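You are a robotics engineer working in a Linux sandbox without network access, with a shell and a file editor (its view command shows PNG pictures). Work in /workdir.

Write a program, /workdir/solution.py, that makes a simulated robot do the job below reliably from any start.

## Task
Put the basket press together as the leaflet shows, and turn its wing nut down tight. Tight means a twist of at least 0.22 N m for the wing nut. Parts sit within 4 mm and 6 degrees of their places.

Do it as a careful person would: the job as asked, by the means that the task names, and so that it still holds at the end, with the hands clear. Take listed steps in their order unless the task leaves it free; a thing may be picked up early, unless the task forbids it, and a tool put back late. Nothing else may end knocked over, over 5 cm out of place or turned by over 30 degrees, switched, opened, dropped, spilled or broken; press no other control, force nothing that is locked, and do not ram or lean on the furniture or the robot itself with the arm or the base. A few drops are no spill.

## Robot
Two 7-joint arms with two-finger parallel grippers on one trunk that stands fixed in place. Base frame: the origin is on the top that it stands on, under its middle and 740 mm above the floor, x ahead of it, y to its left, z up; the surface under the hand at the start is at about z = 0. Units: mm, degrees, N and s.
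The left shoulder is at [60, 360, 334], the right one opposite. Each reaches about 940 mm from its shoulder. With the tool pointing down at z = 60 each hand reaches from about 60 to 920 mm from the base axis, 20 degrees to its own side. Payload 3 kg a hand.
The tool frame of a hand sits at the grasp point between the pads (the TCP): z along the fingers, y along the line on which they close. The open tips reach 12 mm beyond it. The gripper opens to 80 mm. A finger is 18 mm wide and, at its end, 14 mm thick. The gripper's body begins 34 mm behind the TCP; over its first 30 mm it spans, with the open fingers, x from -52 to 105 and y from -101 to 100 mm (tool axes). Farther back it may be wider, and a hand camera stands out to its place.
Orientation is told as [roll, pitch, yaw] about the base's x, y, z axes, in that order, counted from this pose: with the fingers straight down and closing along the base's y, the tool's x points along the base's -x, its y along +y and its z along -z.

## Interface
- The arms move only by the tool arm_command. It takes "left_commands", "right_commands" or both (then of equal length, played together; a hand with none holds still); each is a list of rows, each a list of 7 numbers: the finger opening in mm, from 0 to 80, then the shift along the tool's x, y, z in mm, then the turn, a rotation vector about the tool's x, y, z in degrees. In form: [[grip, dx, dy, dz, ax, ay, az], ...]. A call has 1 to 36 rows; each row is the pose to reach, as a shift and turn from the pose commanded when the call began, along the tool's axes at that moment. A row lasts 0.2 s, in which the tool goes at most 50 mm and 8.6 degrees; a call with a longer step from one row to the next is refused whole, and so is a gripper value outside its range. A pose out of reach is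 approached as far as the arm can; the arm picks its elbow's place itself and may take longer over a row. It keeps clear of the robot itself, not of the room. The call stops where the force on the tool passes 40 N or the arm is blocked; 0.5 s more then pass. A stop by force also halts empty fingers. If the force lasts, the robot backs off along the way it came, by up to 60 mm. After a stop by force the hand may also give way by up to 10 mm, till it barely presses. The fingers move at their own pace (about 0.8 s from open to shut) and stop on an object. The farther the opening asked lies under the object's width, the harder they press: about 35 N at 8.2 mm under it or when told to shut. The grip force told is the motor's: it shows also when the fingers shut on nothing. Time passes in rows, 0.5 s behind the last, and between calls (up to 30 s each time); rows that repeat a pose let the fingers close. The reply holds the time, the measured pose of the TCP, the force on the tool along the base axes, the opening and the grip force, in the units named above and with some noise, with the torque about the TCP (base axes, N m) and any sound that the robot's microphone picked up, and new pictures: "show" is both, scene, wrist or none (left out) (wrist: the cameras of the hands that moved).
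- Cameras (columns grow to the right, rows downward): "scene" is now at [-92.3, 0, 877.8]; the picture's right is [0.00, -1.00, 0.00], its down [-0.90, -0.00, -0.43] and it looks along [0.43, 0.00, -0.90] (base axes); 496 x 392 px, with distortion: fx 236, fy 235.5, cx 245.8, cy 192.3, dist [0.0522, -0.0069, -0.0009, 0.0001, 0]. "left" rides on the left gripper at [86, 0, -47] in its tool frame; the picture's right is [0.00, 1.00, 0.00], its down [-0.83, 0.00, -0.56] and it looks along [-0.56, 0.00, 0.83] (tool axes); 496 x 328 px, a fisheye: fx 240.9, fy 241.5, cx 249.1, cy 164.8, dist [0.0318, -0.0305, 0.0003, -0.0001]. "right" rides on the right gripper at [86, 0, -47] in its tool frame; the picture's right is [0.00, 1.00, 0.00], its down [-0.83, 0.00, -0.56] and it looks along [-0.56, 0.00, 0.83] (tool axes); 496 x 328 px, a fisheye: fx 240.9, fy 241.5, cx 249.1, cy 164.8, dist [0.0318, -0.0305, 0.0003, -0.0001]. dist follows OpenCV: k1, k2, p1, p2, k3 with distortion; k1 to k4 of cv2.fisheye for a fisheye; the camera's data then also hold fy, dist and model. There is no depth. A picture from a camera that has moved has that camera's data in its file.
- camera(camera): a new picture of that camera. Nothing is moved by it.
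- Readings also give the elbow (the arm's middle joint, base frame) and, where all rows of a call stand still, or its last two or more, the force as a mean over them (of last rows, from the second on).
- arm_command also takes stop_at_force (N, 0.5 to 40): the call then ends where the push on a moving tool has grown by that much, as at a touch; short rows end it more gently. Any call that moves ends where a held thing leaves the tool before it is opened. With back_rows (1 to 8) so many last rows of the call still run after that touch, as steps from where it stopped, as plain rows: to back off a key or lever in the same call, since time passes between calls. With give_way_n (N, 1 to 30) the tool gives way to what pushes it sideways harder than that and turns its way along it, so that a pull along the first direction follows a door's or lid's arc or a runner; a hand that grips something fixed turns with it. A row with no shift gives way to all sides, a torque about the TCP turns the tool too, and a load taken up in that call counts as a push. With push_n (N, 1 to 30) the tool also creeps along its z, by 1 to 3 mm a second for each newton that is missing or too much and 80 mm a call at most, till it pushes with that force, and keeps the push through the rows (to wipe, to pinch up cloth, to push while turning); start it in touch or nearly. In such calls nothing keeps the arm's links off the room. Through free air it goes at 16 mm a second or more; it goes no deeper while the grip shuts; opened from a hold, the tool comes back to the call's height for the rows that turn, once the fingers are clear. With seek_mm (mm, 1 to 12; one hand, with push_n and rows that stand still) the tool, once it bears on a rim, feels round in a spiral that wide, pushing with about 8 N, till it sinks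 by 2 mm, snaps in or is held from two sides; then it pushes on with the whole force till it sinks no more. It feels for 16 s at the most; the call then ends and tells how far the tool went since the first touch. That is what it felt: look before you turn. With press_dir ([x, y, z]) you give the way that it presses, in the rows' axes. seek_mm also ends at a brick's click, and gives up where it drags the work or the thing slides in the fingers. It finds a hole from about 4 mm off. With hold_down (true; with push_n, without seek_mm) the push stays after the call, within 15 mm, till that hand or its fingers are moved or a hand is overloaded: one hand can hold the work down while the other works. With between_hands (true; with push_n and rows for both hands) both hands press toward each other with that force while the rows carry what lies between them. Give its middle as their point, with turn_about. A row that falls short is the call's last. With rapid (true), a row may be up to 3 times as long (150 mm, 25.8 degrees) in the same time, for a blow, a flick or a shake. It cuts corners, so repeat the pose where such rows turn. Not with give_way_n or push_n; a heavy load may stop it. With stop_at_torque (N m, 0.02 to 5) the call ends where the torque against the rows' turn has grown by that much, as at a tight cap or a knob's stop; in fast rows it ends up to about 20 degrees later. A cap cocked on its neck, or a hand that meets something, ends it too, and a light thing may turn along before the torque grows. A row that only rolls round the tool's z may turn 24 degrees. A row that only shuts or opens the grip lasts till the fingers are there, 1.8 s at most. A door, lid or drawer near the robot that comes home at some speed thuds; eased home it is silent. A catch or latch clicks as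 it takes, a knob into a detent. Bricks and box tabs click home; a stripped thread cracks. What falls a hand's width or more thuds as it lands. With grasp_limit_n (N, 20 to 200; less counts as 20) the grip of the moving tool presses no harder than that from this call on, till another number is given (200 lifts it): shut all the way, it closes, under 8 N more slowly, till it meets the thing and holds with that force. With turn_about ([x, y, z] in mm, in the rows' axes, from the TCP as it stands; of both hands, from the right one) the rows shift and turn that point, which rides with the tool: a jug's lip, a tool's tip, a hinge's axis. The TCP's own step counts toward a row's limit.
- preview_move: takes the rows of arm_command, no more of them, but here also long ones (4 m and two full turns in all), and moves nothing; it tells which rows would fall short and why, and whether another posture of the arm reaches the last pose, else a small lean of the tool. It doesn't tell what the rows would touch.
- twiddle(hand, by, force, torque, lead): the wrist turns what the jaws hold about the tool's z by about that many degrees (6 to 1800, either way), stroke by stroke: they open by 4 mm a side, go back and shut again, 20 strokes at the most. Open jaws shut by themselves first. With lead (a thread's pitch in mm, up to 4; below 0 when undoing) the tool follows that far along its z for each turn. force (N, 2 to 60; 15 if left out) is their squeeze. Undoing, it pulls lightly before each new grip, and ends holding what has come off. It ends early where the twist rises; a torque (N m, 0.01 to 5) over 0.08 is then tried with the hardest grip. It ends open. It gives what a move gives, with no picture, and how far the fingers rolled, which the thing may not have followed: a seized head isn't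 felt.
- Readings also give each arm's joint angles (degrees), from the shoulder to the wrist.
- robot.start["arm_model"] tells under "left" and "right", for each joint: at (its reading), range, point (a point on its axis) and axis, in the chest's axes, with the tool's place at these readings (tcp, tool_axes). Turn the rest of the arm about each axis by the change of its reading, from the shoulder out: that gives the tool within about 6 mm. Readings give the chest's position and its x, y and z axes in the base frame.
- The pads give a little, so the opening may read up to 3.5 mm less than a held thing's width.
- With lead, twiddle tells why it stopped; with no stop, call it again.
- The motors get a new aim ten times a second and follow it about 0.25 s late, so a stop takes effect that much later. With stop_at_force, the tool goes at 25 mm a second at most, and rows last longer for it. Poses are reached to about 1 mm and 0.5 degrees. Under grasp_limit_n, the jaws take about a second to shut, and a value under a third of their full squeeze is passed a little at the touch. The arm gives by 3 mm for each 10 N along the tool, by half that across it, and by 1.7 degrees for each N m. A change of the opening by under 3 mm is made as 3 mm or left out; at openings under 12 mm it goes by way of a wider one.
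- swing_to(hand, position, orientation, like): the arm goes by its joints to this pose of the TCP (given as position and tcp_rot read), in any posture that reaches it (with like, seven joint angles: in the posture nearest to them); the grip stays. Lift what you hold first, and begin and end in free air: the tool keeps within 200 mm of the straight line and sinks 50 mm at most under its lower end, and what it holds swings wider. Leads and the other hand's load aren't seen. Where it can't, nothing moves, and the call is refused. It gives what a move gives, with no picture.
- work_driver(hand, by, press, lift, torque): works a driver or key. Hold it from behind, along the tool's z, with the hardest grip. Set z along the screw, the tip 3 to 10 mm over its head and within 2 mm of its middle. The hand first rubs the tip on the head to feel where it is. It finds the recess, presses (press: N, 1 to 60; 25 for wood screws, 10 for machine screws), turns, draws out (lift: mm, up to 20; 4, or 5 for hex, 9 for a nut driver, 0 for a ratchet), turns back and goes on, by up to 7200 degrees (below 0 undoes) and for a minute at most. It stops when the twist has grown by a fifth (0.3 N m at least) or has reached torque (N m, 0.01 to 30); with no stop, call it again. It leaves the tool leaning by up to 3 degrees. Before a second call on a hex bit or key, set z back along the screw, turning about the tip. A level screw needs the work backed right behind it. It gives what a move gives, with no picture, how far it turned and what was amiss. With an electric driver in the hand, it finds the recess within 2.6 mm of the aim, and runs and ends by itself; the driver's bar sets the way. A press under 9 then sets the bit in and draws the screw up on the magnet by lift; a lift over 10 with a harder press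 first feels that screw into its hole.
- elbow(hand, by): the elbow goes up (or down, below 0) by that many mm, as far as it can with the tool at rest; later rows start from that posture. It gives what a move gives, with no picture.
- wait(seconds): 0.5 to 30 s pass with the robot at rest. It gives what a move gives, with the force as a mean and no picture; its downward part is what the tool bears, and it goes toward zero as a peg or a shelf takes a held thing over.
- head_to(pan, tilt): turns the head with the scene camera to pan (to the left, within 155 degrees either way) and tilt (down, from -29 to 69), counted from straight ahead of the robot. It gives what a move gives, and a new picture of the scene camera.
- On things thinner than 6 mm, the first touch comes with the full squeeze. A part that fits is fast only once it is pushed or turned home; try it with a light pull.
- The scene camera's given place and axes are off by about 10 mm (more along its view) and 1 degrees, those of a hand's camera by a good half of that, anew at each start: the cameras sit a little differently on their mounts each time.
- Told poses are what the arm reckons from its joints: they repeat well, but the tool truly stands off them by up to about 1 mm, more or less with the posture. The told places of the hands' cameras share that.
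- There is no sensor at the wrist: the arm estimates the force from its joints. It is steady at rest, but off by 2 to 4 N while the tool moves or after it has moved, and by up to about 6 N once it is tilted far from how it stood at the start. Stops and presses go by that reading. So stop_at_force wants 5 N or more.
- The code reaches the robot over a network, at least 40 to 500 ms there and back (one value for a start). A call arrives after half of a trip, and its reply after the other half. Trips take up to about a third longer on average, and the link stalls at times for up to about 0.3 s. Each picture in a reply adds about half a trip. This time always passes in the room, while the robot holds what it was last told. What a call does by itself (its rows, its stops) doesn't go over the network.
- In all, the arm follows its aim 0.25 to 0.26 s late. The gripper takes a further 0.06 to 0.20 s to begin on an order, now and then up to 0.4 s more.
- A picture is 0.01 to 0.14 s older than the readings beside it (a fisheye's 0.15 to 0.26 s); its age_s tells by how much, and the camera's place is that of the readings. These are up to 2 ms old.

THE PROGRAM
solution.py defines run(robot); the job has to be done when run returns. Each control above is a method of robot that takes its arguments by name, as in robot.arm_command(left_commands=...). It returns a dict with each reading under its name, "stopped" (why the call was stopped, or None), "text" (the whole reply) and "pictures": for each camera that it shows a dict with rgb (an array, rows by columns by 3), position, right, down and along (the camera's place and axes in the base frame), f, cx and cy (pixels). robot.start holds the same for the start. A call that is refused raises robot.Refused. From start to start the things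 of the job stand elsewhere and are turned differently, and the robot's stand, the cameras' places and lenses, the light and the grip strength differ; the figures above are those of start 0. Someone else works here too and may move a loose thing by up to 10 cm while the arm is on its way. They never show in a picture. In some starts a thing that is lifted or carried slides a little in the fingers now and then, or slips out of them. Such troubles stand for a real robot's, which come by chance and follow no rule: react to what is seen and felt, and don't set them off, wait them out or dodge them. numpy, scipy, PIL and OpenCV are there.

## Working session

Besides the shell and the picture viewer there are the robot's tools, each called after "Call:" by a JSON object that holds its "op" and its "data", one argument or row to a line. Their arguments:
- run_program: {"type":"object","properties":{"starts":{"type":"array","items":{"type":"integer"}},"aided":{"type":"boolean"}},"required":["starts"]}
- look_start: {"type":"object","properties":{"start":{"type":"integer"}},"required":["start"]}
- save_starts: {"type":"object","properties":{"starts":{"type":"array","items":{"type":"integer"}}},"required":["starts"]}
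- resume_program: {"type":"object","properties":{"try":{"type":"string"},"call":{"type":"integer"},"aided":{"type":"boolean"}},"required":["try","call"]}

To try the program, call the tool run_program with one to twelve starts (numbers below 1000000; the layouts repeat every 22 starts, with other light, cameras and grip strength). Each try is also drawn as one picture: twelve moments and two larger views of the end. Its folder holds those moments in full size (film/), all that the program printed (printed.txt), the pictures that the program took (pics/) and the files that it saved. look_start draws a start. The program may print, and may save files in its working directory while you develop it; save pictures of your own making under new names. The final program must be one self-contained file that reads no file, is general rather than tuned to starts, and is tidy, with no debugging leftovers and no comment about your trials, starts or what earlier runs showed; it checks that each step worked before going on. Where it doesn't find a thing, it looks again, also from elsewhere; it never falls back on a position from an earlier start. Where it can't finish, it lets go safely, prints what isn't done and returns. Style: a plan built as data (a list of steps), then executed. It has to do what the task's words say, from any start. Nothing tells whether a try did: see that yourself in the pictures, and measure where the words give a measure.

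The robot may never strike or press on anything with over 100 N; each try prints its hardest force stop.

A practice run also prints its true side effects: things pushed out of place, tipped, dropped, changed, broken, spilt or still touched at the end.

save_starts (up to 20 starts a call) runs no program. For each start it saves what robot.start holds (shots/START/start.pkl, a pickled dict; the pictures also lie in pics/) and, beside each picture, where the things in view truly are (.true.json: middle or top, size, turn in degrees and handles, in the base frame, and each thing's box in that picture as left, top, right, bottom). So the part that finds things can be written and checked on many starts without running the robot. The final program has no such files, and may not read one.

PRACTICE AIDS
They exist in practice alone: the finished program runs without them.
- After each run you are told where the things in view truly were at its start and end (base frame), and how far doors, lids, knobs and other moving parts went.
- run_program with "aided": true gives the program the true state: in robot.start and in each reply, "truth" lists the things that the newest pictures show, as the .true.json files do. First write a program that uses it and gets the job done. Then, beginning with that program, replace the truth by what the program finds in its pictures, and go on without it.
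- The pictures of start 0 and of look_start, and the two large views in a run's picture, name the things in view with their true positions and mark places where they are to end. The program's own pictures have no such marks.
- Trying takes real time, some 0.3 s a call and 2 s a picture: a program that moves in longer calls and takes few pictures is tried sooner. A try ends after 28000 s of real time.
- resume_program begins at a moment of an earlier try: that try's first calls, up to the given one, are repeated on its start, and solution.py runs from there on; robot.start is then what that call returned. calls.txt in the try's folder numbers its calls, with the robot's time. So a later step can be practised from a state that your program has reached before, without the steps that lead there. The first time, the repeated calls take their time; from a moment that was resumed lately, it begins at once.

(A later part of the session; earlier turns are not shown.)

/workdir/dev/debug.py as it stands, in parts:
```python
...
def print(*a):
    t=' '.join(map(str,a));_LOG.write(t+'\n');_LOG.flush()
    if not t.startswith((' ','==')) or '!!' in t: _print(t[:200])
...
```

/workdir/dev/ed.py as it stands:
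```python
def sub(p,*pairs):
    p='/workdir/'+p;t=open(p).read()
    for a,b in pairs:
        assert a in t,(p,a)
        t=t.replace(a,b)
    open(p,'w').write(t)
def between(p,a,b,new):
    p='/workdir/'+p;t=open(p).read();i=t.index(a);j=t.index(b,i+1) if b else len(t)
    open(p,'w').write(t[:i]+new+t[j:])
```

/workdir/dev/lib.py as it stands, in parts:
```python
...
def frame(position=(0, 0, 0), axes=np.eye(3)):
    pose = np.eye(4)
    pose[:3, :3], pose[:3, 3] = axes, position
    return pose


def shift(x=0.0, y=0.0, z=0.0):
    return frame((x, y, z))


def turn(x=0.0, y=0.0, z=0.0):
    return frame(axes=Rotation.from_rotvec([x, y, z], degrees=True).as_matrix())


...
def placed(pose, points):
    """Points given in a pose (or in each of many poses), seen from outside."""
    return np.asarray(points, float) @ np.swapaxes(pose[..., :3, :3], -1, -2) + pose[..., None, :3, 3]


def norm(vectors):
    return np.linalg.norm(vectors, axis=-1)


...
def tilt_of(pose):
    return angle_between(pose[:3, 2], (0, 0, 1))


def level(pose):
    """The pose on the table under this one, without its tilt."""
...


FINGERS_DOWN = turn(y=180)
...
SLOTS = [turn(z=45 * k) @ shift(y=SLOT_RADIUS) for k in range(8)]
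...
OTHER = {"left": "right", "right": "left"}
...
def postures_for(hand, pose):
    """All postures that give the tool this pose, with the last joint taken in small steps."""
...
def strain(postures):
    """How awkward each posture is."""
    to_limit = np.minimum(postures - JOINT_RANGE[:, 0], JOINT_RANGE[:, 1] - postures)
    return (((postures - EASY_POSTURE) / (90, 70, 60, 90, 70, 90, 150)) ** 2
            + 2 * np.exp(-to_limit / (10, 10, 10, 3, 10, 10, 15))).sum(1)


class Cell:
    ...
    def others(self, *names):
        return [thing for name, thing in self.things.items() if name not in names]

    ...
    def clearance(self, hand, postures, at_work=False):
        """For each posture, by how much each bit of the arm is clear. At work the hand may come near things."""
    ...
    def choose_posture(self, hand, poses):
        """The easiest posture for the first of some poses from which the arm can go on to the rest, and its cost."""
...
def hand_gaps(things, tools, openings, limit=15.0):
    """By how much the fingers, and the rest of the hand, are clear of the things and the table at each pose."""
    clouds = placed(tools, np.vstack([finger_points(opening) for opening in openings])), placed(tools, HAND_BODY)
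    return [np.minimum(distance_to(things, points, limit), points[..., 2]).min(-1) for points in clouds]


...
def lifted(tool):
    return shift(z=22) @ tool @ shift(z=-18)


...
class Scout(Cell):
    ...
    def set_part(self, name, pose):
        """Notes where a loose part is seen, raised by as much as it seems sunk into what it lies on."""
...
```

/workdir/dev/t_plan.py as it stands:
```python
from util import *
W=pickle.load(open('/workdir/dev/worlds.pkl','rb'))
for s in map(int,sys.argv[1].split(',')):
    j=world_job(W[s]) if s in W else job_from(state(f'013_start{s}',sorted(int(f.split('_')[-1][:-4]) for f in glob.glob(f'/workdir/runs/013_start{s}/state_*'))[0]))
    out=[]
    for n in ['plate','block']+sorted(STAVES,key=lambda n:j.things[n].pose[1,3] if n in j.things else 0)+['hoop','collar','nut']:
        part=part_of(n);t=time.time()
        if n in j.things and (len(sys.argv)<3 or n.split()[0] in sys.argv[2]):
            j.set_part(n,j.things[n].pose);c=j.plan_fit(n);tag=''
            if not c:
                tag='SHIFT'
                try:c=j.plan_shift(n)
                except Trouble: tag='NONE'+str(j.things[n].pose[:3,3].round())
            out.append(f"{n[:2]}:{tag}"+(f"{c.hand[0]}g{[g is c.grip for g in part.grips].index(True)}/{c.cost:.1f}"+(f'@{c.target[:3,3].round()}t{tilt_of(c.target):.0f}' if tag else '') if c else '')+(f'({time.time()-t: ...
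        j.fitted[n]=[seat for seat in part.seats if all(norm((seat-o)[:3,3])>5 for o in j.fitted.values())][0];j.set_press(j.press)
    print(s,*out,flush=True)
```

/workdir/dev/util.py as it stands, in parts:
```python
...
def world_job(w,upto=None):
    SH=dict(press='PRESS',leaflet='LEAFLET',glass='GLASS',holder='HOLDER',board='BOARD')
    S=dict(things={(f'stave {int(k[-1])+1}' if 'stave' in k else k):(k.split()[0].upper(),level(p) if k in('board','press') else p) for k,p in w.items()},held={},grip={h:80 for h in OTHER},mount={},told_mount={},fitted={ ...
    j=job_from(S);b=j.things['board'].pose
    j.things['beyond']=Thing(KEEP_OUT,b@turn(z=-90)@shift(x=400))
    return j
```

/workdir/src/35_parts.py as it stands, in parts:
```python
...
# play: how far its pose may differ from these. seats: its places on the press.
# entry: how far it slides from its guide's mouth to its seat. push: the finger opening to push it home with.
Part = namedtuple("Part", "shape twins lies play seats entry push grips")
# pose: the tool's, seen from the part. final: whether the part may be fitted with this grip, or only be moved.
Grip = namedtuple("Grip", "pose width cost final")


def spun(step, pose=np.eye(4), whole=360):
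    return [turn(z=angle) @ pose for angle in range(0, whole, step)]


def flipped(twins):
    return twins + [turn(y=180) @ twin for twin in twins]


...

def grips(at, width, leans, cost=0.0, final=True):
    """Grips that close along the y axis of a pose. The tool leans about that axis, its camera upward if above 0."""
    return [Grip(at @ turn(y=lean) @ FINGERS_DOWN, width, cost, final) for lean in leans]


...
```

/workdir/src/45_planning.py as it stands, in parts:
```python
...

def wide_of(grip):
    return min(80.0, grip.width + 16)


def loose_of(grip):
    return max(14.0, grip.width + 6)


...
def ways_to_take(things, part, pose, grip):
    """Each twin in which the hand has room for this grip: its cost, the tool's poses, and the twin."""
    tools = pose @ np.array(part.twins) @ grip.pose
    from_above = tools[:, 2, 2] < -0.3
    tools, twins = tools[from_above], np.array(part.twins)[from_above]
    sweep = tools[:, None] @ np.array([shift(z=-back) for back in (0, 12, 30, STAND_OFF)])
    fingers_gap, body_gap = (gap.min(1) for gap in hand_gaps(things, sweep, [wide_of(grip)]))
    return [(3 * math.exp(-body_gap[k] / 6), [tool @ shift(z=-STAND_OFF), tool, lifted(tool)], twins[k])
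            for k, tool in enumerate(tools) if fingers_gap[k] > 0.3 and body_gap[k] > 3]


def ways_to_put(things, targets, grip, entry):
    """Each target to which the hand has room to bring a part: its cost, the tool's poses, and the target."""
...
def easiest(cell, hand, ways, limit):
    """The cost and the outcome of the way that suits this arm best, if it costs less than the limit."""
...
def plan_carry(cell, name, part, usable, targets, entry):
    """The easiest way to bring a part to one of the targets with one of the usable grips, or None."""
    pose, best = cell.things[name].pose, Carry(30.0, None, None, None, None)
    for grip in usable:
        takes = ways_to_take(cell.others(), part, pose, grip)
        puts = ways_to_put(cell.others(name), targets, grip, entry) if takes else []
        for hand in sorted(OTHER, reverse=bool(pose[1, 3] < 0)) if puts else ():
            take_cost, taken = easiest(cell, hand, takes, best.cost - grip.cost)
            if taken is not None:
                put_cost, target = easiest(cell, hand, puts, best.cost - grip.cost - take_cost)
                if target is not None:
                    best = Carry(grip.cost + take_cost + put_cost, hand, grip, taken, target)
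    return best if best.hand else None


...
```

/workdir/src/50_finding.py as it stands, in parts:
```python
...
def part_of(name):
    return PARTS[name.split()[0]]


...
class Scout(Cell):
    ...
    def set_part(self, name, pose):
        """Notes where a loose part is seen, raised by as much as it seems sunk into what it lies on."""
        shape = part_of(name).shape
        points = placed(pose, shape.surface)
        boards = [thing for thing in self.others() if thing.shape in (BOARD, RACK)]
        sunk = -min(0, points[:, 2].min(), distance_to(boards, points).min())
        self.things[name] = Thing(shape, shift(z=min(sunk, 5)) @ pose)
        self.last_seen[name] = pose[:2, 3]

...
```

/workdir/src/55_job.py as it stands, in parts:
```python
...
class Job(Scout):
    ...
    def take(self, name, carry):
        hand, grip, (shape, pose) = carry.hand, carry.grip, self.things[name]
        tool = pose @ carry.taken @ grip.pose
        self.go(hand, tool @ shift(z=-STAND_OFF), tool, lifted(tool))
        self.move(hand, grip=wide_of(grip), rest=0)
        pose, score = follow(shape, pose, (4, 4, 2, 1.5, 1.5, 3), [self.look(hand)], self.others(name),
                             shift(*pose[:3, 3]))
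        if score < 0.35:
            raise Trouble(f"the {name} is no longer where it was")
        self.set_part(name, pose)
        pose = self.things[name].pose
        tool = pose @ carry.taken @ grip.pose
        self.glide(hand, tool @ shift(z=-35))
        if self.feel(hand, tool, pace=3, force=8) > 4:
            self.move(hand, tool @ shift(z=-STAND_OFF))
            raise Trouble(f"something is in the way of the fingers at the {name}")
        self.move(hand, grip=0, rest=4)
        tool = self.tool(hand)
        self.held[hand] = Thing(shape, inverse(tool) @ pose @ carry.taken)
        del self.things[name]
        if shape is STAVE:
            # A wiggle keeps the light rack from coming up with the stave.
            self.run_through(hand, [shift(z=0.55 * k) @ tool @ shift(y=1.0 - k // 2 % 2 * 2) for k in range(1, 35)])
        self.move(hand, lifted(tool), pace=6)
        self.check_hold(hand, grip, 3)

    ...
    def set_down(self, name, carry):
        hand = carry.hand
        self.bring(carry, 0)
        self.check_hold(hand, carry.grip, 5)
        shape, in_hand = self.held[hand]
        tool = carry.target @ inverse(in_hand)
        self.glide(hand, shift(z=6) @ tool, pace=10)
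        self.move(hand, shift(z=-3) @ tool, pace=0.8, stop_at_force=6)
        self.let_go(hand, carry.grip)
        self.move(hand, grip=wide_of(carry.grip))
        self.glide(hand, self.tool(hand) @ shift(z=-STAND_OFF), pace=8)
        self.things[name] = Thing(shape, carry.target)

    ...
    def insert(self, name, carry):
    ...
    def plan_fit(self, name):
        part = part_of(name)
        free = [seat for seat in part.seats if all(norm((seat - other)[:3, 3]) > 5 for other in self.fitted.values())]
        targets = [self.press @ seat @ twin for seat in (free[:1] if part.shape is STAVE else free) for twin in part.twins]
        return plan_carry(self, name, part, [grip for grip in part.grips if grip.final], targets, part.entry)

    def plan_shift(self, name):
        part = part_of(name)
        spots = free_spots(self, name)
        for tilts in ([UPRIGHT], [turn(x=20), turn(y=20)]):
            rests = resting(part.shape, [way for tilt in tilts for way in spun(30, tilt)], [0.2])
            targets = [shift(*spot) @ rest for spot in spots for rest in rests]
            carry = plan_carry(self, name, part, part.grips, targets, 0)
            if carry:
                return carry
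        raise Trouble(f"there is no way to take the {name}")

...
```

```bash
cd /workdir && cat > /tmp/e.py <<'E'
import sys; sys.path.insert(0,'/workdir/dev')
from ed import *
between('src/35_parts.py','# entry: how far','def spun','''# entry: how far it slides from its guide's mouth to its seat. push: the finger opening to push it home with.
# grips: those with which it can be fitted. pinches: further grips, with which it can only be moved.
Part = namedtuple("Part", "shape twins lies play seats entry push grips pinches")
# pose: the tool's, seen from the part. opening: that of the fingers as they come down on the part.
Grip = namedtuple("Grip", "pose width opening cost")


''')
between('src/35_parts.py','def grips(',None,'''def grips(at, width, leans=range(-165, 181, 15), backs=(0, 2), cost=0.0):
    """Grips that close along the y axis of a pose, with the tool drawn back from there by each of some lengths.

    The tool leans about that axis, with its camera upward if the lean is above 0.
    """
    return [Grip(at @ turn(y=lean) @ shift(z=back) @ FINGERS_DOWN, width, min(80, width + (10 if k else 16)), cost + k)
            for k, back in enumerate(backs) for lean in leans]


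UPRIGHT, ACROSS = np.eye(4), turn(z=90)
PARTS = {
    "plate": Part(
        PLATE, twins=spun(15), lies=flipped([UPRIGHT]) + spun(45, turn(y=20)), play=(3, 3, 4, 7, 7, 0.1),
        seats=[shift(z=FLOOR_Z + 15)], entry=SPINDLE_TOP - FLOOR_Z, push=18,
        grips=grips(shift(z=15.5), 32, [45]) + grips(shift(z=13), 32, [0], cost=1),
        pinches=grips(shift(z=15.5), 32, [-20, 20, 35]) + grips(shift(z=-4), 72, backs=(0, 4))),
    "block": Part(
        BLOCK, twins=flipped(spun(15)), lies=[UPRIGHT] + spun(15, turn(y=90), 180), play=(3, 3, 3, 5, 5, 0.1),
        seats=[shift(z=FLOOR_Z + 65)], entry=SPINDLE_TOP - FLOOR_Z - 30, push=18,
        grips=grips(shift(z=28), 38, [0], (0, 6)) + grips(shift(z=15), 38, [45, -45, 60, 75, 90], (0, 4), cost=1),
        pinches=grips(shift(z=10), 38, [105, 120, 135], [3]) + grips(turn(x=90), 70, [0], (3, 12))),
    "stave": Part(
        STAVE, twins=flipped(spun(180)), play=(3, 3, 3, 6, 6, 6),
        lies=[way for lie in (UPRIGHT, turn(x=90), turn(y=90)) for way in spun(15, lie, 180)],
        seats=[slot @ shift(z=FLOOR_Z + 42.5) for slot in SLOTS], entry=RING_Z - FLOOR_Z, push=0,
        grips=(grips(shift(z=42), 9, [0], [0]) + grips(shift(z=42.5), 9, [25, -25], [0], cost=2)
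               + grips(shift(z=41), 9, [45], [0], cost=5)),
        pinches=(grips(shift(z=30) @ ACROSS, 28, range(-20, 91, 10), (9.5, 12))
                 + grips(shift(z=30), 9, range(-20, 91, 10), (10, 16)) + grips(ACROSS, 28, [60, 90, 120, 135], (9.5, 12)))),
    "hoop": Part(
        HOOP, twins=spun(15), lies=[UPRIGHT] + spun(45, turn(y=18)), play=(3, 3, 4, 5, 5, 0.1),
        seats=[shift(z=FLOOR_Z + 81)], entry=11, push=80,
        grips=grips(shift(y=51, z=10.5), 16, [0]) + grips(shift(y=-51, z=10.5), 16, [0]),
        pinches=grips(shift(y=51, z=11), 16, [20, 40]) + grips(shift(y=-51, z=11), 16, [20, 40])),
    "collar": Part(
        COLLAR, twins=flipped(spun(15)), lies=[UPRIGHT] + spun(45, turn(y=28)), play=(2, 2, 4, 10, 10, 0.1),
        seats=[shift(z=FLOOR_Z + 105)], entry=SPINDLE_TOP - FLOOR_Z - 100, push=18,
        grips=grips(shift(z=8.5), 32, [0], (0, 2, 3.5)) + grips(shift(z=11), 32, [25, 45], cost=2),
        pinches=grips(UPRIGHT, 32, range(-75, 91, 15), (8, 12))),
    "nut": Part(
        NUT, twins=spun(180), lies=spun(30, whole=180) + spun(30, turn(x=90)), play=(3, 3, 4, 12, 12, 12),
        seats=spun(15, shift(z=FLOOR_Z + 123.5), 180), entry=SPINDLE_TOP - FLOOR_Z - 110, push=None,
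        grips=grips(shift(z=2), 24, [0], (0, 4, 8)) + grips(shift(z=8) @ ACROSS, 58, [0], (0, 4, 8), cost=0.5),
        pinches=grips(shift(z=-1), 24, backs=(5, 9)) + [
            grip for roll in (90, 75, 105) for grip in grips(shift(z=5) @ turn(z=roll), 58, backs=(4, 7, 10),
                                                             cost=abs(roll - 90) / 10)]),
}
''')
between('src/45_planning.py','def wide_of','def loose_of','')
sub('src/45_planning.py',("[wide_of(grip)]","[grip.opening]"),
("""    for grip in usable:
        takes = ways_to_take(cell.others(), part, pose, grip)
        puts = ways_to_put(cell.others(name), targets, grip, entry) if takes else []
        for hand in sorted(OTHER, reverse=bool(pose[1, 3] < 0)) if puts else ():
            take_cost, taken = easiest(cell, hand, takes, best.cost - grip.cost)
            if taken is not None:
""","""    for grip in sorted(usable, key=lambda grip: grip.cost):
        takes = ways_to_take(cell.others(), part, pose, grip) if grip.cost + 1 < best.cost else []
        for hand in sorted(OTHER, reverse=bool(pose[1, 3] < 0)):
            take_cost, taken = easiest(cell, hand, takes, best.cost - grip.cost - 0.5)
            if taken is not None:
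                puts = ways_to_put(cell.others(name), targets, grip, entry)
"""))
sub('src/55_job.py',("wide_of(grip)","grip.opening"),("wide_of(carry.grip)","carry.grip.opening"),
("[grip for grip in part.grips if grip.final]","part.grips"),
("for tilts in ([UPRIGHT], [turn(x=20), turn(y=20)]):","as_it_lies = frame(axes=self.things[name].pose[:3, :3])\n        for tilts in ([UPRIGHT], [] if part.shape is STAVE else [turn(x=20), turn(y=20)], [as_it_lies]):"),
("plan_carry(self, name, part, part.grips, targets, 0)","plan_carry(self, name, part, part.grips + part.pinches, targets, 0)"))
sub('src/50_finding.py',("""        shape = part_of(name).shape
        points = placed(pose, shape.surface)
""","""        shape = part_of(name).shape
        if shape.radius * norm(pose[:3, 2] - (0, 0, 1)) < 1.8:
            pose = shift(z=pose[2, 3]) @ level(pose)
        points = placed(pose, shape.surface)
"""),('"""Notes where a loose part is seen, raised by as much as it seems sunk into what it lies on."""','"""Notes where a loose part is seen: upright if it nearly is, and not sunk into what it lies on."""'))
sub('dev/t_plan.py',("for g in part.grips]","for g in part.grips+part.pinches]"))
sub('dev/debug.py',("for g in part.grips]","for g in part.grips+part.pinches]"))
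sub('dev/t_plan.py',("t{tilt_of(c.target):.0f}'","t{tilt_of(c.target):.0f} z{(j.things[n].pose@c.taken@c.grip.pose)[:3,2]}'"))
E
python3 /tmp/e.py; dev/build.sh; cd dev; export OMP_NUM_THREADS=1; (python3 t_plan.py 0,1,2,3,5,7,8,20 collar,nut & python3 t_plan.py 9,14,15,16,17,18,19 nut; wait)
```

```text
9 nu:SHIFTrg212/5.0@[ 320. -360.   24.]t0 z[-0.68  0.19 -0.71]
0 co:rg0/2.4 nu:SHIFTrg68/2.0@[ 380. -360.   24.]t0 z[-0.69 -0.15 -0.71]
14 nu:NONE[ 172. -365.   12.]
15 nu:rg0/10.1
1 co:rg3/3.2 nu:rg4/11.8
16 nu:NONE[ 166. -394.   12.]
2 co:rg3/3.3 nu:rg3/11.3
17 nu:SHIFTrg68/3.6@[ 340. -340.   24.]t0 z[-0.71  0.05 -0.71]
18 nu:SHIFTrg68/2.2@[ 340. -420.   24.]t0 z[-0.52 -0.48 -0.71]
19 nu:rg0/10.0
3 co:rg3/3.1 nu:SHIFTrg165/11.1@[ 340. -420.   27.]t20 z[ 0.05  0.24 -0.97](6s)
5 co:rg0/2.5 nu:rg0/9.0
7 co:rg0/1.8 nu:SHIFTrg44/10.0@[ 380. -440.   24.]t0 z[-0.26 -0.27 -0.92]
8 co:rg1/2.7 nu:rg0/9.6
20 co:rg0/2.2 nu:SHIFTrg68/1.3@[ 400. -420.   24.]t0 z[-0.58  0.4  -0.71]
```

```bash
cd /workdir && cat > /tmp/t7.py <<'E'
import sys; sys.path.insert(0,'/workdir/dev')
from util import *
W=pickle.load(open('/workdir/dev/worlds.pkl','rb'))
for s,n in [(14,'nut'),(16,'nut')]:
    j=world_job(W[s]);j.set_part(n,j.things[n].pose);part=part_of(n);P=j.things[n].pose
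    for k in ['plate','block','hoop']+(['collar'] if n=='nut' else []): j.things.pop(k,None)
    head=np.degrees(np.arctan2(-P[1,2],-P[0,2]))
    print(s,head)
    for cam in (0,180):
      for lean in (-10,0,10,20,25,35,45,50,55,60):
        o=[]
        for roll in (-20,0,20):
            T=shift(*P[:2,3],20)@turn(z=head)@shift(x=-2)@turn(x=roll)@turn(y=lean)@turn(z=cam)@FINGERS_DOWN
            ps=postures_for('right',T)
            g=j.clearance('right',ps,True) if len(ps) else None
            k=g.min(1).argmax() if len(ps) else 0
            o.append(f"roll {roll}: body {hand_gaps(j.others(),T[None],[68])[1][0]:.0f} n={len(ps)} "+(f"gap {g[k].min():.0f}@{g[k].argmin()} st {strain(ps)[k]:.0f} " if len(ps) else '')+f"c {j.choose_posture('right',[T])[1]:.0f}/{j.choose_posture('right',[T@shift(z=-55),T,lifted(T)])[1]:.0f} l{j.choose_posture('left',[T])[1]:.0f}")
        print(' cam z',round(T[2,0],2),lean,' | '.join(o))
E
OMP_NUM_THREADS=1 python3 /tmp/t7.py
```

```text
14 21.007628241245556
 cam z -0.16 -10 roll -20: body 14 n=0 c inf/inf linf | roll 0: body 15 n=0 c inf/inf linf | roll 20: body 14 n=122 gap -29@55 st 9 c inf/inf linf
 cam z -0.0 0 roll -20: body 15 n=70 gap -63@55 st 16 c inf/inf linf | roll 0: body 15 n=15 gap -43@55 st 10 c inf/inf linf | roll 20: body 15 n=129 gap -22@55 st 8 c inf/inf linf
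 cam z 0.16 10 roll -20: body 14 n=91 gap -60@55 st 7 c inf/inf linf | roll 0: body 15 n=62 gap -39@55 st 6 c inf/inf linf | roll 20: body 13 n=147 gap -15@55 st 11 c inf/inf linf
 cam z 0.32 20 roll -20: body 10 n=109 gap -51@55 st 5 c inf/inf linf | roll 0: body 15 n=120 gap -32@55 st 5 c inf/inf linf | roll 20: body 9 n=102 gap -6@55 st 15 c inf/inf linf
 cam z 0.4 25 roll -20: body 8 n=77 gap -44@55 st 6 c inf/inf linf | roll 0: body 15 n=90 gap -27@55 st 15 c inf/inf linf | roll 20: body 6 n=73 gap -1@57 st 10 c inf/inf linf
 cam z 0.54 35 roll -20: body 2 n=80 gap -28@55 st 11 c inf/inf linf | roll 0: body 15 n=40 gap -14@55 st 12 c inf/inf linf | roll 20: body 2 n=72 gap 1@57 st 7 c 6/6 l8
 cam z 0.66 45 roll -20: body -4 n=134 gap -10@55 st 8 c inf/inf linf | roll 0: body 3 n=136 gap 2@57 st 5 c 4/3 l6 | roll 20: body -4 n=142 gap 2@57 st 4 c 3/2 l6
 cam z 0.72 50 roll -20: body -7 n=140 gap -0@55 st 5 c inf/inf linf | roll 0: body -3 n=141 gap 2@57 st 8 c 3/2 l5 | roll 20: body -7 n=145 gap 3@57 st 7 c 3/1 l6
 cam z 0.77 55 roll -20: body -10 n=142 gap 3@57 st 8 c 3/2 l5 | roll 0: body -2 n=146 gap 3@57 st 7 c 3/1 l5 | roll 20: body -10 n=148 gap 3@57 st 4 c 3/1 l6
 cam z 0.81 60 roll -20: body -13 n=147 gap 4@57 st 8 c 3/2 l5 | roll 0: body -5 n=147 gap 4@57 st 8 c 3/1 l5 | roll 20: body -13 n=150 gap 4@57 st 7 c 2/1 l6
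 cam z 0.16 -10 roll -20: body 14 n=0 c inf/inf linf | roll 0: body 15 n=0 c inf/inf linf | roll 20: body 14 n=146 gap -16@60 st 16 c inf/inf linf
 cam z -0.0 0 roll -20: body 15 n=70 gap -26@53 st 17 c inf/inf linf | roll 0: body 15 n=20 gap -17@53 st 9 c inf/inf linf | roll 20: body 15 n=135 gap -6@56 st 6 c inf/inf linf
 cam z -0.16 10 roll -20: body 14 n=135 gap -17@53 st 9 c inf/inf linf | roll 0: body 15 n=76 gap -7@53 st 7 c inf/inf linf | roll 20: body 13 n=147 gap -4@56 st 5 c inf/inf linf
 cam z -0.32 20 roll -20: body 10 n=153 gap -5@53 st 6 c inf/inf linf | roll 0: body 14 n=156 gap -3@56 st 7 c inf/inf linf | roll 20: body 9 n=104 gap -2@56 st 17 c inf/inf linf
 cam z -0.4 25 roll -20: body 1 n=121 gap -2@56 st 7 c inf/inf linf | roll 0: body 5 n=130 gap -2@56 st 13 c inf/inf linf | roll 20: body 1 n=77 gap -1@56 st 8 c inf/inf linf
 cam z -0.54 35 roll -20: body -6 n=68 gap 0@56 st 8 c 8/8 l6 | roll 0: body -3 n=66 gap 0@56 st 7 c 9/9 l6 | roll 20: body -6 n=66 gap 1@56 st 8 c 8/7 l7
 cam z -0.66 45 roll -20: body -22 n=116 gap 2@56 st 8 c 4/3 l5 | roll 0: body -20 n=92 gap 2@56 st 5 c 5/4 l5 | roll 20: body -22 n=102 gap 2@56 st 5 c 5/4 l6
 cam z -0.72 50 roll -20: body -30 n=120 gap 2@56 st 8 c 4/2 l5 | roll 0: body -29 n=97 gap 2@56 st 8 c 4/3 l5 | roll 20: body -30 n=104 gap 3@56 st 5 c 5/4 l6
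 cam z -0.77 55 roll -20: body -38 n=120 gap -5@16 st 5 c inf/inf l5 | roll 0: body -37 n=102 gap 3@56 st 5 c 4/2 l5 | roll 20: body -38 n=107 gap 3@56 st 8 c 4/3 linf
 cam z -0.81 60 roll -20: body -47 n=123 gap -16@16 st 5 c inf/inf l5 | roll 0: body -46 n=103 gap 3@16 st 4 c 4/2 l5 | roll 20: body -47 n=108 gap 4@56 st 8 c 4/3 linf
16 5.487375027696498
 cam z -0.16 -10 roll -20: body 14 n=0 c inf/inf linf | roll 0: body 15 n=0 c inf/inf linf | roll 20: body 14 n=120 gap -30@55 st 13 c inf/inf linf
 cam z -0.0 0 roll -20: body 9 n=68 gap -64@55 st 9 c inf/inf linf | roll 0: body 15 n=12 gap -44@55 st 10 c inf/inf linf | roll 20: body 14 n=128 gap -24@55 st 7 c inf/inf linf
 cam z 0.16 10 roll -20: body 4 n=92 gap -62@55 st 6 c inf/inf linf | roll 0: body 15 n=67 gap -40@55 st 6 c inf/inf linf | roll 20: body 13 n=163 gap -16@55 st 11 c inf/inf linf
 cam z 0.32 20 roll -20: body 0 n=99 gap -52@55 st 5 c inf/inf linf | roll 0: body 15 n=137 gap -33@55 st 6 c inf/inf linf | roll 20: body 10 n=100 gap -7@55 st 14 c inf/inf linf
 cam z 0.4 25 roll -20: body -2 n=73 gap -45@55 st 6 c inf/inf linf | roll 0: body 15 n=105 gap -28@55 st 6 c inf/inf linf | roll 20: body 8 n=70 gap -2@57 st 9 c inf/inf linf
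 cam z 0.54 35 roll -20: body -4 n=74 gap -29@55 st 12 c inf/inf linf | roll 0: body 15 n=51 gap -15@55 st 8 c inf/inf linf | roll 20: body 2 n=68 gap -0@57 st 8 c inf/inf linf
 cam z 0.66 45 roll -20: body -5 n=137 gap -11@55 st 4 c inf/inf linf | roll 0: body 3 n=136 gap 0@55 st 7 c 5/3 l8 | roll 20: body -4 n=139 gap 1@57 st 10 c 4/2 linf
 cam z 0.72 50 roll -20: body -7 n=142 gap -1@55 st 7 c inf/inf linf | roll 0: body -3 n=141 gap 2@57 st 8 c 4/2 l7 | roll 20: body -7 n=142 gap 2@57 st 8 c 3/1 linf
 cam z 0.77 55 roll -20: body -10 n=145 gap 2@57 st 8 c 3/2 l6 | roll 0: body -2 n=147 gap 2@57 st 7 c 3/2 linf | roll 20: body -10 n=146 gap 2@57 st 9 c 3/1 linf
 cam z 0.81 60 roll -20: body -13 n=150 gap 3@57 st 8 c 3/2 l6 | roll 0: body -5 n=148 gap 3@57 st 7 c 3/1 linf | roll 20: body -13 n=148 gap 3@57 st 8 c 3/1 linf
 cam z 0.16 -10 roll -20: body 14 n=0 c inf/inf linf | roll 0: body 15 n=0 c inf/inf linf | roll 20: body 14 n=144 gap -17@60 st 8 c inf/inf linf
 cam z -0.0 0 roll -20: body 9 n=68 gap -28@53 st 10 c inf/inf linf | roll 0: body 15 n=17 gap -18@53 st 9 c inf/inf linf | roll 20: body 14 n=134 gap -7@56 st 6 c inf/inf linf
 cam z -0.16 10 roll -20: body 4 n=134 gap -18@53 st 8 c inf/inf linf | roll 0: body 15 n=81 gap -9@53 st 6 c inf/inf linf | roll 20: body 13 n=163 gap -5@56 st 5 c inf/inf linf
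 cam z -0.32 20 roll -20: body 0 n=143 gap -7@53 st 6 c inf/inf linf | roll 0: body 14 n=157 gap -4@56 st 13 c inf/inf linf | roll 20: body 10 n=102 gap -3@56 st 7 c inf/inf linf
 cam z -0.4 25 roll -20: body -2 n=117 gap -3@56 st 7 c inf/inf linf | roll 0: body 5 n=137 gap -3@56 st 13 c inf/inf linf | roll 20: body 1 n=74 gap -2@56 st 9 c inf/inf linf
 cam z -0.54 35 roll -20: body -6 n=66 gap -1@56 st 9 c inf/inf linf | roll 0: body -3 n=76 gap -1@56 st 7 c inf/inf linf | roll 20: body -6 n=64 gap -0@56 st 8 c inf/inf linf
 cam z -0.66 45 roll -20: body -22 n=119 gap 1@56 st 5 c 5/3 l6 | roll 0: body -20 n=92 gap 1@56 st 8 c 6/4 l7 | roll 20: body -22 n=102 gap 1@56 st 10 c 6/4 linf
 cam z -0.72 50 roll -20: body -30 n=122 gap 2@56 st 7 c 4/2 l6 | roll 0: body -29 n=97 gap 2@56 st 8 c 4/3 l7 | roll 20: body -30 n=104 gap 2@56 st 9 c 5/4 linf
 cam z -0.77 55 roll -20: body -38 n=123 gap -5@16 st 9 c inf/inf l6 | roll 0: body -37 n=103 gap 2@56 st 7 c 4/3 linf | roll 20: body -38 n=107 gap 2@56 st 10 c 5/3 linf
 cam z -0.81 60 roll -20: body -47 n=126 gap -16@16 st 10 c inf/inf l6 | roll 0: body -46 n=104 gap 3@56 st 7 c 4/2 linf | roll 20: body -47 n=108 gap 3@56 st 4 c 5/3 linf
```

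```bash
cd /workdir && ls && wc -l src/*.py dev/*.py && cat dev/build.sh && cat src/00_head.py src/10_shapes.py
```

```text
dev
pics
runs
shots
solution.py
src
start0
    86 src/00_head.py
   132 src/10_shapes.py
   107 src/20_body.py
   292 src/30_vision.py
    71 src/35_parts.py
   204 src/40_motion.py
    81 src/45_planning.py
   132 src/50_finding.py
   153 src/55_job.py
    30 dev/base0.py
     9 dev/cache.py
    42 dev/cam0.py
    89 dev/debug.py
    34 dev/dims.py
     9 dev/ed.py
    16 dev/kin0.py
  1274 dev/lib.py
     9 dev/mont.py
    16 dev/rect.py
    34 dev/t_find.py
    16 dev/t_plan.py
    76 dev/util.py
    10 dev/x1.py
    16 dev/x2.py
    23 dev/x_survey.py
  2961 total
#!/bin/bash
# build.sh [extra files]: joins src/*.py (and extras) into solution.py; always refreshes dev/lib.py
cd /workdir
python3 - "$@" <<'P'
import glob,sys
t='\n\n\n'.join(open(f).read().strip('\n') for f in sorted(glob.glob('src/*.py')))+'\n'
open('dev/lib.py','w').write(t)
open('solution.py','w').write(t+''.join('\n\n'+open(f).read() for f in sys.argv[1:]))
P
"""Puts the basket press together as its leaflet shows and turns the wing nut down tight.

Things are found by matching the edges of their shapes in the cameras' pictures. For each part a grasp is
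planned that suits both the place where it lies and its seat. The job itself is the list PLAN at the end.
Units: mm, degrees, N, N m. A pose is a 4 x 4 matrix, in the base frame unless said otherwise.
"""
import math
from collections import namedtuple

import cv2
import numpy as np
from scipy.spatial.transform import Rotation


class Trouble(Exception):
    """A step did not work as planned."""


# ---------------------------------------------------------------- poses

def frame(position=(0, 0, 0), axes=np.eye(3)):
    pose = np.eye(4)
    pose[:3, :3], pose[:3, 3] = axes, position
    return pose


def shift(x=0.0, y=0.0, z=0.0):
    return frame((x, y, z))


def turn(x=0.0, y=0.0, z=0.0):
    return frame(axes=Rotation.from_rotvec([x, y, z], degrees=True).as_matrix())


def step_of(six):
    """The pose, or poses, made of a shift and a rotation vector."""
    six = np.asarray(six, float)
    pose = np.zeros(six.shape[:-1] + (4, 4))
    pose[..., :3, :3] = Rotation.from_rotvec(six[..., 3:], degrees=True).as_matrix()
    pose[..., :3, 3], pose[..., 3, 3] = six[..., :3], 1.0
    return pose


def six_of(pose):
    return np.r_[pose[:3, 3], Rotation.from_matrix(pose[:3, :3]).as_rotvec(degrees=True)]


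def inverse(pose):
    return frame(-pose[:3, 3] @ pose[:3, :3], pose[:3, :3].T)


def placed(pose, points):
    """Points given in a pose (or in each of many poses), seen from outside."""
    return np.asarray(points, float) @ np.swapaxes(pose[..., :3, :3], -1, -2) + pose[..., None, :3, 3]


def norm(vectors):
    return np.linalg.norm(vectors, axis=-1)


def unit(vectors):
    return vectors / (norm(vectors)[..., None] + 1e-12)


def angle_between(a, b):
    return math.degrees(math.acos(np.clip(np.dot(a, b), -1, 1)))


def tilt_of(pose):
    return angle_between(pose[:3, 2], (0, 0, 1))


def level(pose):
    """The pose on the table under this one, without its tilt."""
    return shift(*pose[:2, 3]) @ turn(z=math.degrees(math.atan2(pose[1, 0], pose[0, 0])))


FINGERS_DOWN = turn(y=180)


def tool_pose(position, orientation):
    return frame(position, Rotation.from_euler("xyz", orientation, degrees=True).as_matrix()) @ FINGERS_DOWN


def orientation_of(pose):
    return Rotation.from_matrix((pose @ FINGERS_DOWN)[:3, :3]).as_euler("xyz", degrees=True)
# ---------------------------------------------------------------- shapes

def circle(radius, z):
    """Edge samples of a circle about the z axis: rows of a point and its tangent."""
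    a = np.linspace(0, 2 * np.pi, int(np.clip(1.6 * radius, 14, 56)), endpoint=False)
    return np.c_[radius * np.cos(a), radius * np.sin(a), np.full_like(a, z), -np.sin(a), np.cos(a), 0 * a]


def line(start, end, count=None):
    start, way = np.asarray(start, float), np.subtract(end, start, dtype=float)
    count = count or int(np.clip(norm(way) / 6, 4, 20))
    return np.c_[start + np.outer((np.arange(count) + 1) / (count + 1), way), np.tile(unit(way), (count, 1))]


def loop(corners):
    return np.vstack([line(a, b) for a, b in zip(corners, np.roll(corners, -1, axis=0))])


def rectangle(x, y, z, pose=np.eye(4)):
    return loop(placed(pose, [(-x, -y, z), (x, -y, z), (x, y, z), (-x, y, z)]))


def spread_out(points, count):
    """Some of the points, from the first on, each as far as can be from those before it."""
    chosen = points[:1]
    while len(chosen) < min(count, len(points)):
        chosen = np.vstack([chosen, points[norm(points[:, None] - chosen).min(1).argmax()]])
    return chosen


class Tube:
    """A cylinder about the z axis, with a bore if its inner radius is above zero."""

    def __init__(self, inner, outer, low, high):
        self.inner, self.outer, self.low, self.high = inner, outer, low, high
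        self.edges = np.vstack([circle(r, z) for r in (inner, outer) if r for z in (low, high)])

    def distance(self, points):
        r = np.hypot(points[..., 0], points[..., 1])
        across = np.maximum(r - self.outer, self.inner - r) if self.inner else r - self.outer
        along = np.maximum(points[..., 2] - self.high, self.low - points[..., 2])
        return np.where((across > 0) & (along > 0), np.hypot(across, along), np.maximum(across, along))

    def contour(self, eye):
        """The two lines along which a look from the eye grazes the wall."""
        far = math.hypot(eye[0], eye[1])
        if far <= self.outer:
            return []
        middle, half = math.atan2(eye[1], eye[0]), math.acos(self.outer / far)
        feet = [(self.outer * math.cos(a), self.outer * math.sin(a)) for a in (middle - half, middle + half)]
        return [line((*foot, self.low), (*foot, self.high)) for foot in feet]


class Prism:
    """A convex polygon in the x-z plane, drawn out along y."""

    def __init__(self, polygon, y_from, y_to):
        ends = [np.array([(x, y, z) for x, z in polygon], float) for y in (y_from, y_to)]
        self.edges = np.vstack([loop(ends[0]), loop(ends[1])] + [line(a, b) for a, b in zip(*ends)])
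        sides = unit(np.cross(np.roll(ends[0], -1, axis=0) - ends[0], (0, 1, 0)))
        sides *= np.sign(((ends[0] - ends[0].mean(0)) * sides).sum(1))[:, None]
        self.normals = np.vstack([sides, (0, -1, 0), (0, 1, 0)])
        self.offsets = np.r_[(sides * ends[0]).sum(1), -y_from, y_to]

    def distance(self, points):
        heights = self.normals @ points.reshape(-1, 3).T - self.offsets[:, None]
        return heights.max(0).reshape(points.shape[:-1])

    def contour(self, eye):
        return []


def box(x_from, x_to, y_from, y_to, low, high):
    return Prism([(x_from, low), (x_to, low), (x_to, high), (x_from, high)], y_from, y_to)


class Shape:
    """Solids, with the edges and the tint (ranges of hue and saturation) that they show in a picture."""

    def __init__(self, solids, edges=None, tint=None):
        self.solids, self.tint = solids, tint
        self.surface = np.vstack([solid.edges[:, :3] for solid in solids])
        self.edges = np.vstack(edges or [solid.edges for solid in solids])
        self.radius = norm(self.surface).max() + 2
        points = np.random.default_rng(0).uniform(self.surface.min(0), self.surface.max(0), (1500, 3))
        self.core = spread_out(points[self.distance(points) < -1.2], 40)

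    def distance(self, points):
        return np.minimum.reduce([solid.distance(points) for solid in self.solids])

    def outline(self, eye):
        return np.vstack([self.edges] + [edge for solid in self.solids for edge in solid.contour(eye)])


def distance_to(things, points, limit=60.0):
    """How far each point is from the nearest of some (shape, pose) pairs, up to a limit."""
    flat = points.reshape(-1, 3)
    nearest = np.full(len(flat), limit)
    for shape, pose in things:
        way = flat - pose[:3, 3]
        near = np.einsum("ij,ij->i", way, way) < (shape.radius + limit) ** 2
        if near.any():
            nearest[near] = np.minimum(nearest[near], shape.distance(way[near] @ pose[:3, :3]))
    return nearest.reshape(points.shape[:-1])


# The press has its origin on the table under the spindle; every loose part has it in its middle.
FLOOR_Z, RING_Z, SPINDLE_TOP, SLOT_RADIUS, PITCH = 30.0, 45.5, 154.0, 47.0, 3.0
SLOTS = [turn(z=45 * k) @ shift(y=SLOT_RADIUS) for k in range(8)]
PRESS = Shape(
    [box(-94.5, 94.5, -84.5, 84.5, 0, 18), Tube(71.6, 76.8, 18, 43.5), Tube(38.3, 58.1, 18, 43.4),
     Tube(0, 4.8, FLOOR_Z, SPINDLE_TOP)],
    [rectangle(94.5, 84.5, 18), circle(71.6, 43.5), circle(76.8, 43.5), circle(38.3, RING_Z), circle(58.1, RING_Z),
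     circle(3.4, SPINDLE_TOP)] + [rectangle(14.7, 5.1, 43.4, slot) for slot in SLOTS])
PLATE = Shape([Tube(0, 36, -15, -1.5), Tube(0, 16, -1.5, 15)],
              [circle(36, -15), circle(36, -1.5), circle(16, -1.5), circle(16, 15), circle(5.7, 15)], (32, 51, 0.42, 1.3))
BLOCK = Shape([Tube(0, 18.8, -35, 35)], [circle(r, z) for r in (8.7, 18.7) for z in (-35, 35)], (44, 72, 0.28, 0.95))
COLLAR = Shape([Tube(0, 16, -5, 5)], [circle(r, z) for r in (6.5, 16) for z in (-5, 5)], (64, 95, 0.55, 2))
HOOP = Shape([Tube(43, 59, 4, 7), Tube(55, 59, -7, 4)], [circle(43, 7), circle(59, 7), circle(59, -7)], (-180, 180, -1, 0.38))
STAVE = Shape([box(-14, 14, -4.5, 4.5, -40.7, 40.7), box(-12.7, 12.7, -3.3, 3.3, -42.5, 42.5)],
              [rectangle(12.7, 3.3, z) for z in (-42.5, 42.5)] + [box(-14, 14, -4.5, 4.5, -40.7, 40.7).edges],
              (42, 60, 0.6, 1.6))
WING = [(11, -9.5), (29, -4.5), (29, 13.5), (21, 13.5), (11, 6)]
NUT = Shape([Tube(4.8, 12, -13.5, 6.5), Prism(WING, -4, 4), Prism([(-x, z) for x, z in WING], -4, 4)],
            tint=(-10, 28, 0.3, 2.5))
BOARD = Shape([box(-145, 145, -120, 120, 0, 10)])
RACK = Shape(BOARD.solids + [box(x - 2.7, x + 2.7, -110, 110, 10, 24) for x in (-38, -22, 82, 98)], [BOARD.edges])
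LEAFLET = Shape([Prism([(-96, 0), (96, 0), (45, 265)], -210, 210)],
                [loop([(-96, -210, 0), (-96, 210, 0), (45, 210, 265), (45, -210, 265)])], (-180, 180, -1, 0.33))
KEEP_OUT = Shape([box(0, 900, -900, 900, 0, 280)])
GLASS = Shape([Tube(25.5, 28, 88, 92), Tube(0, 23, 10, 60)], [circle(25.5, 92), circle(28, 92)])
HOLDER = Shape([Tube(26.5, 29.5, 10, 48)], [circle(26.5, 48), circle(29.5, 48)])
```

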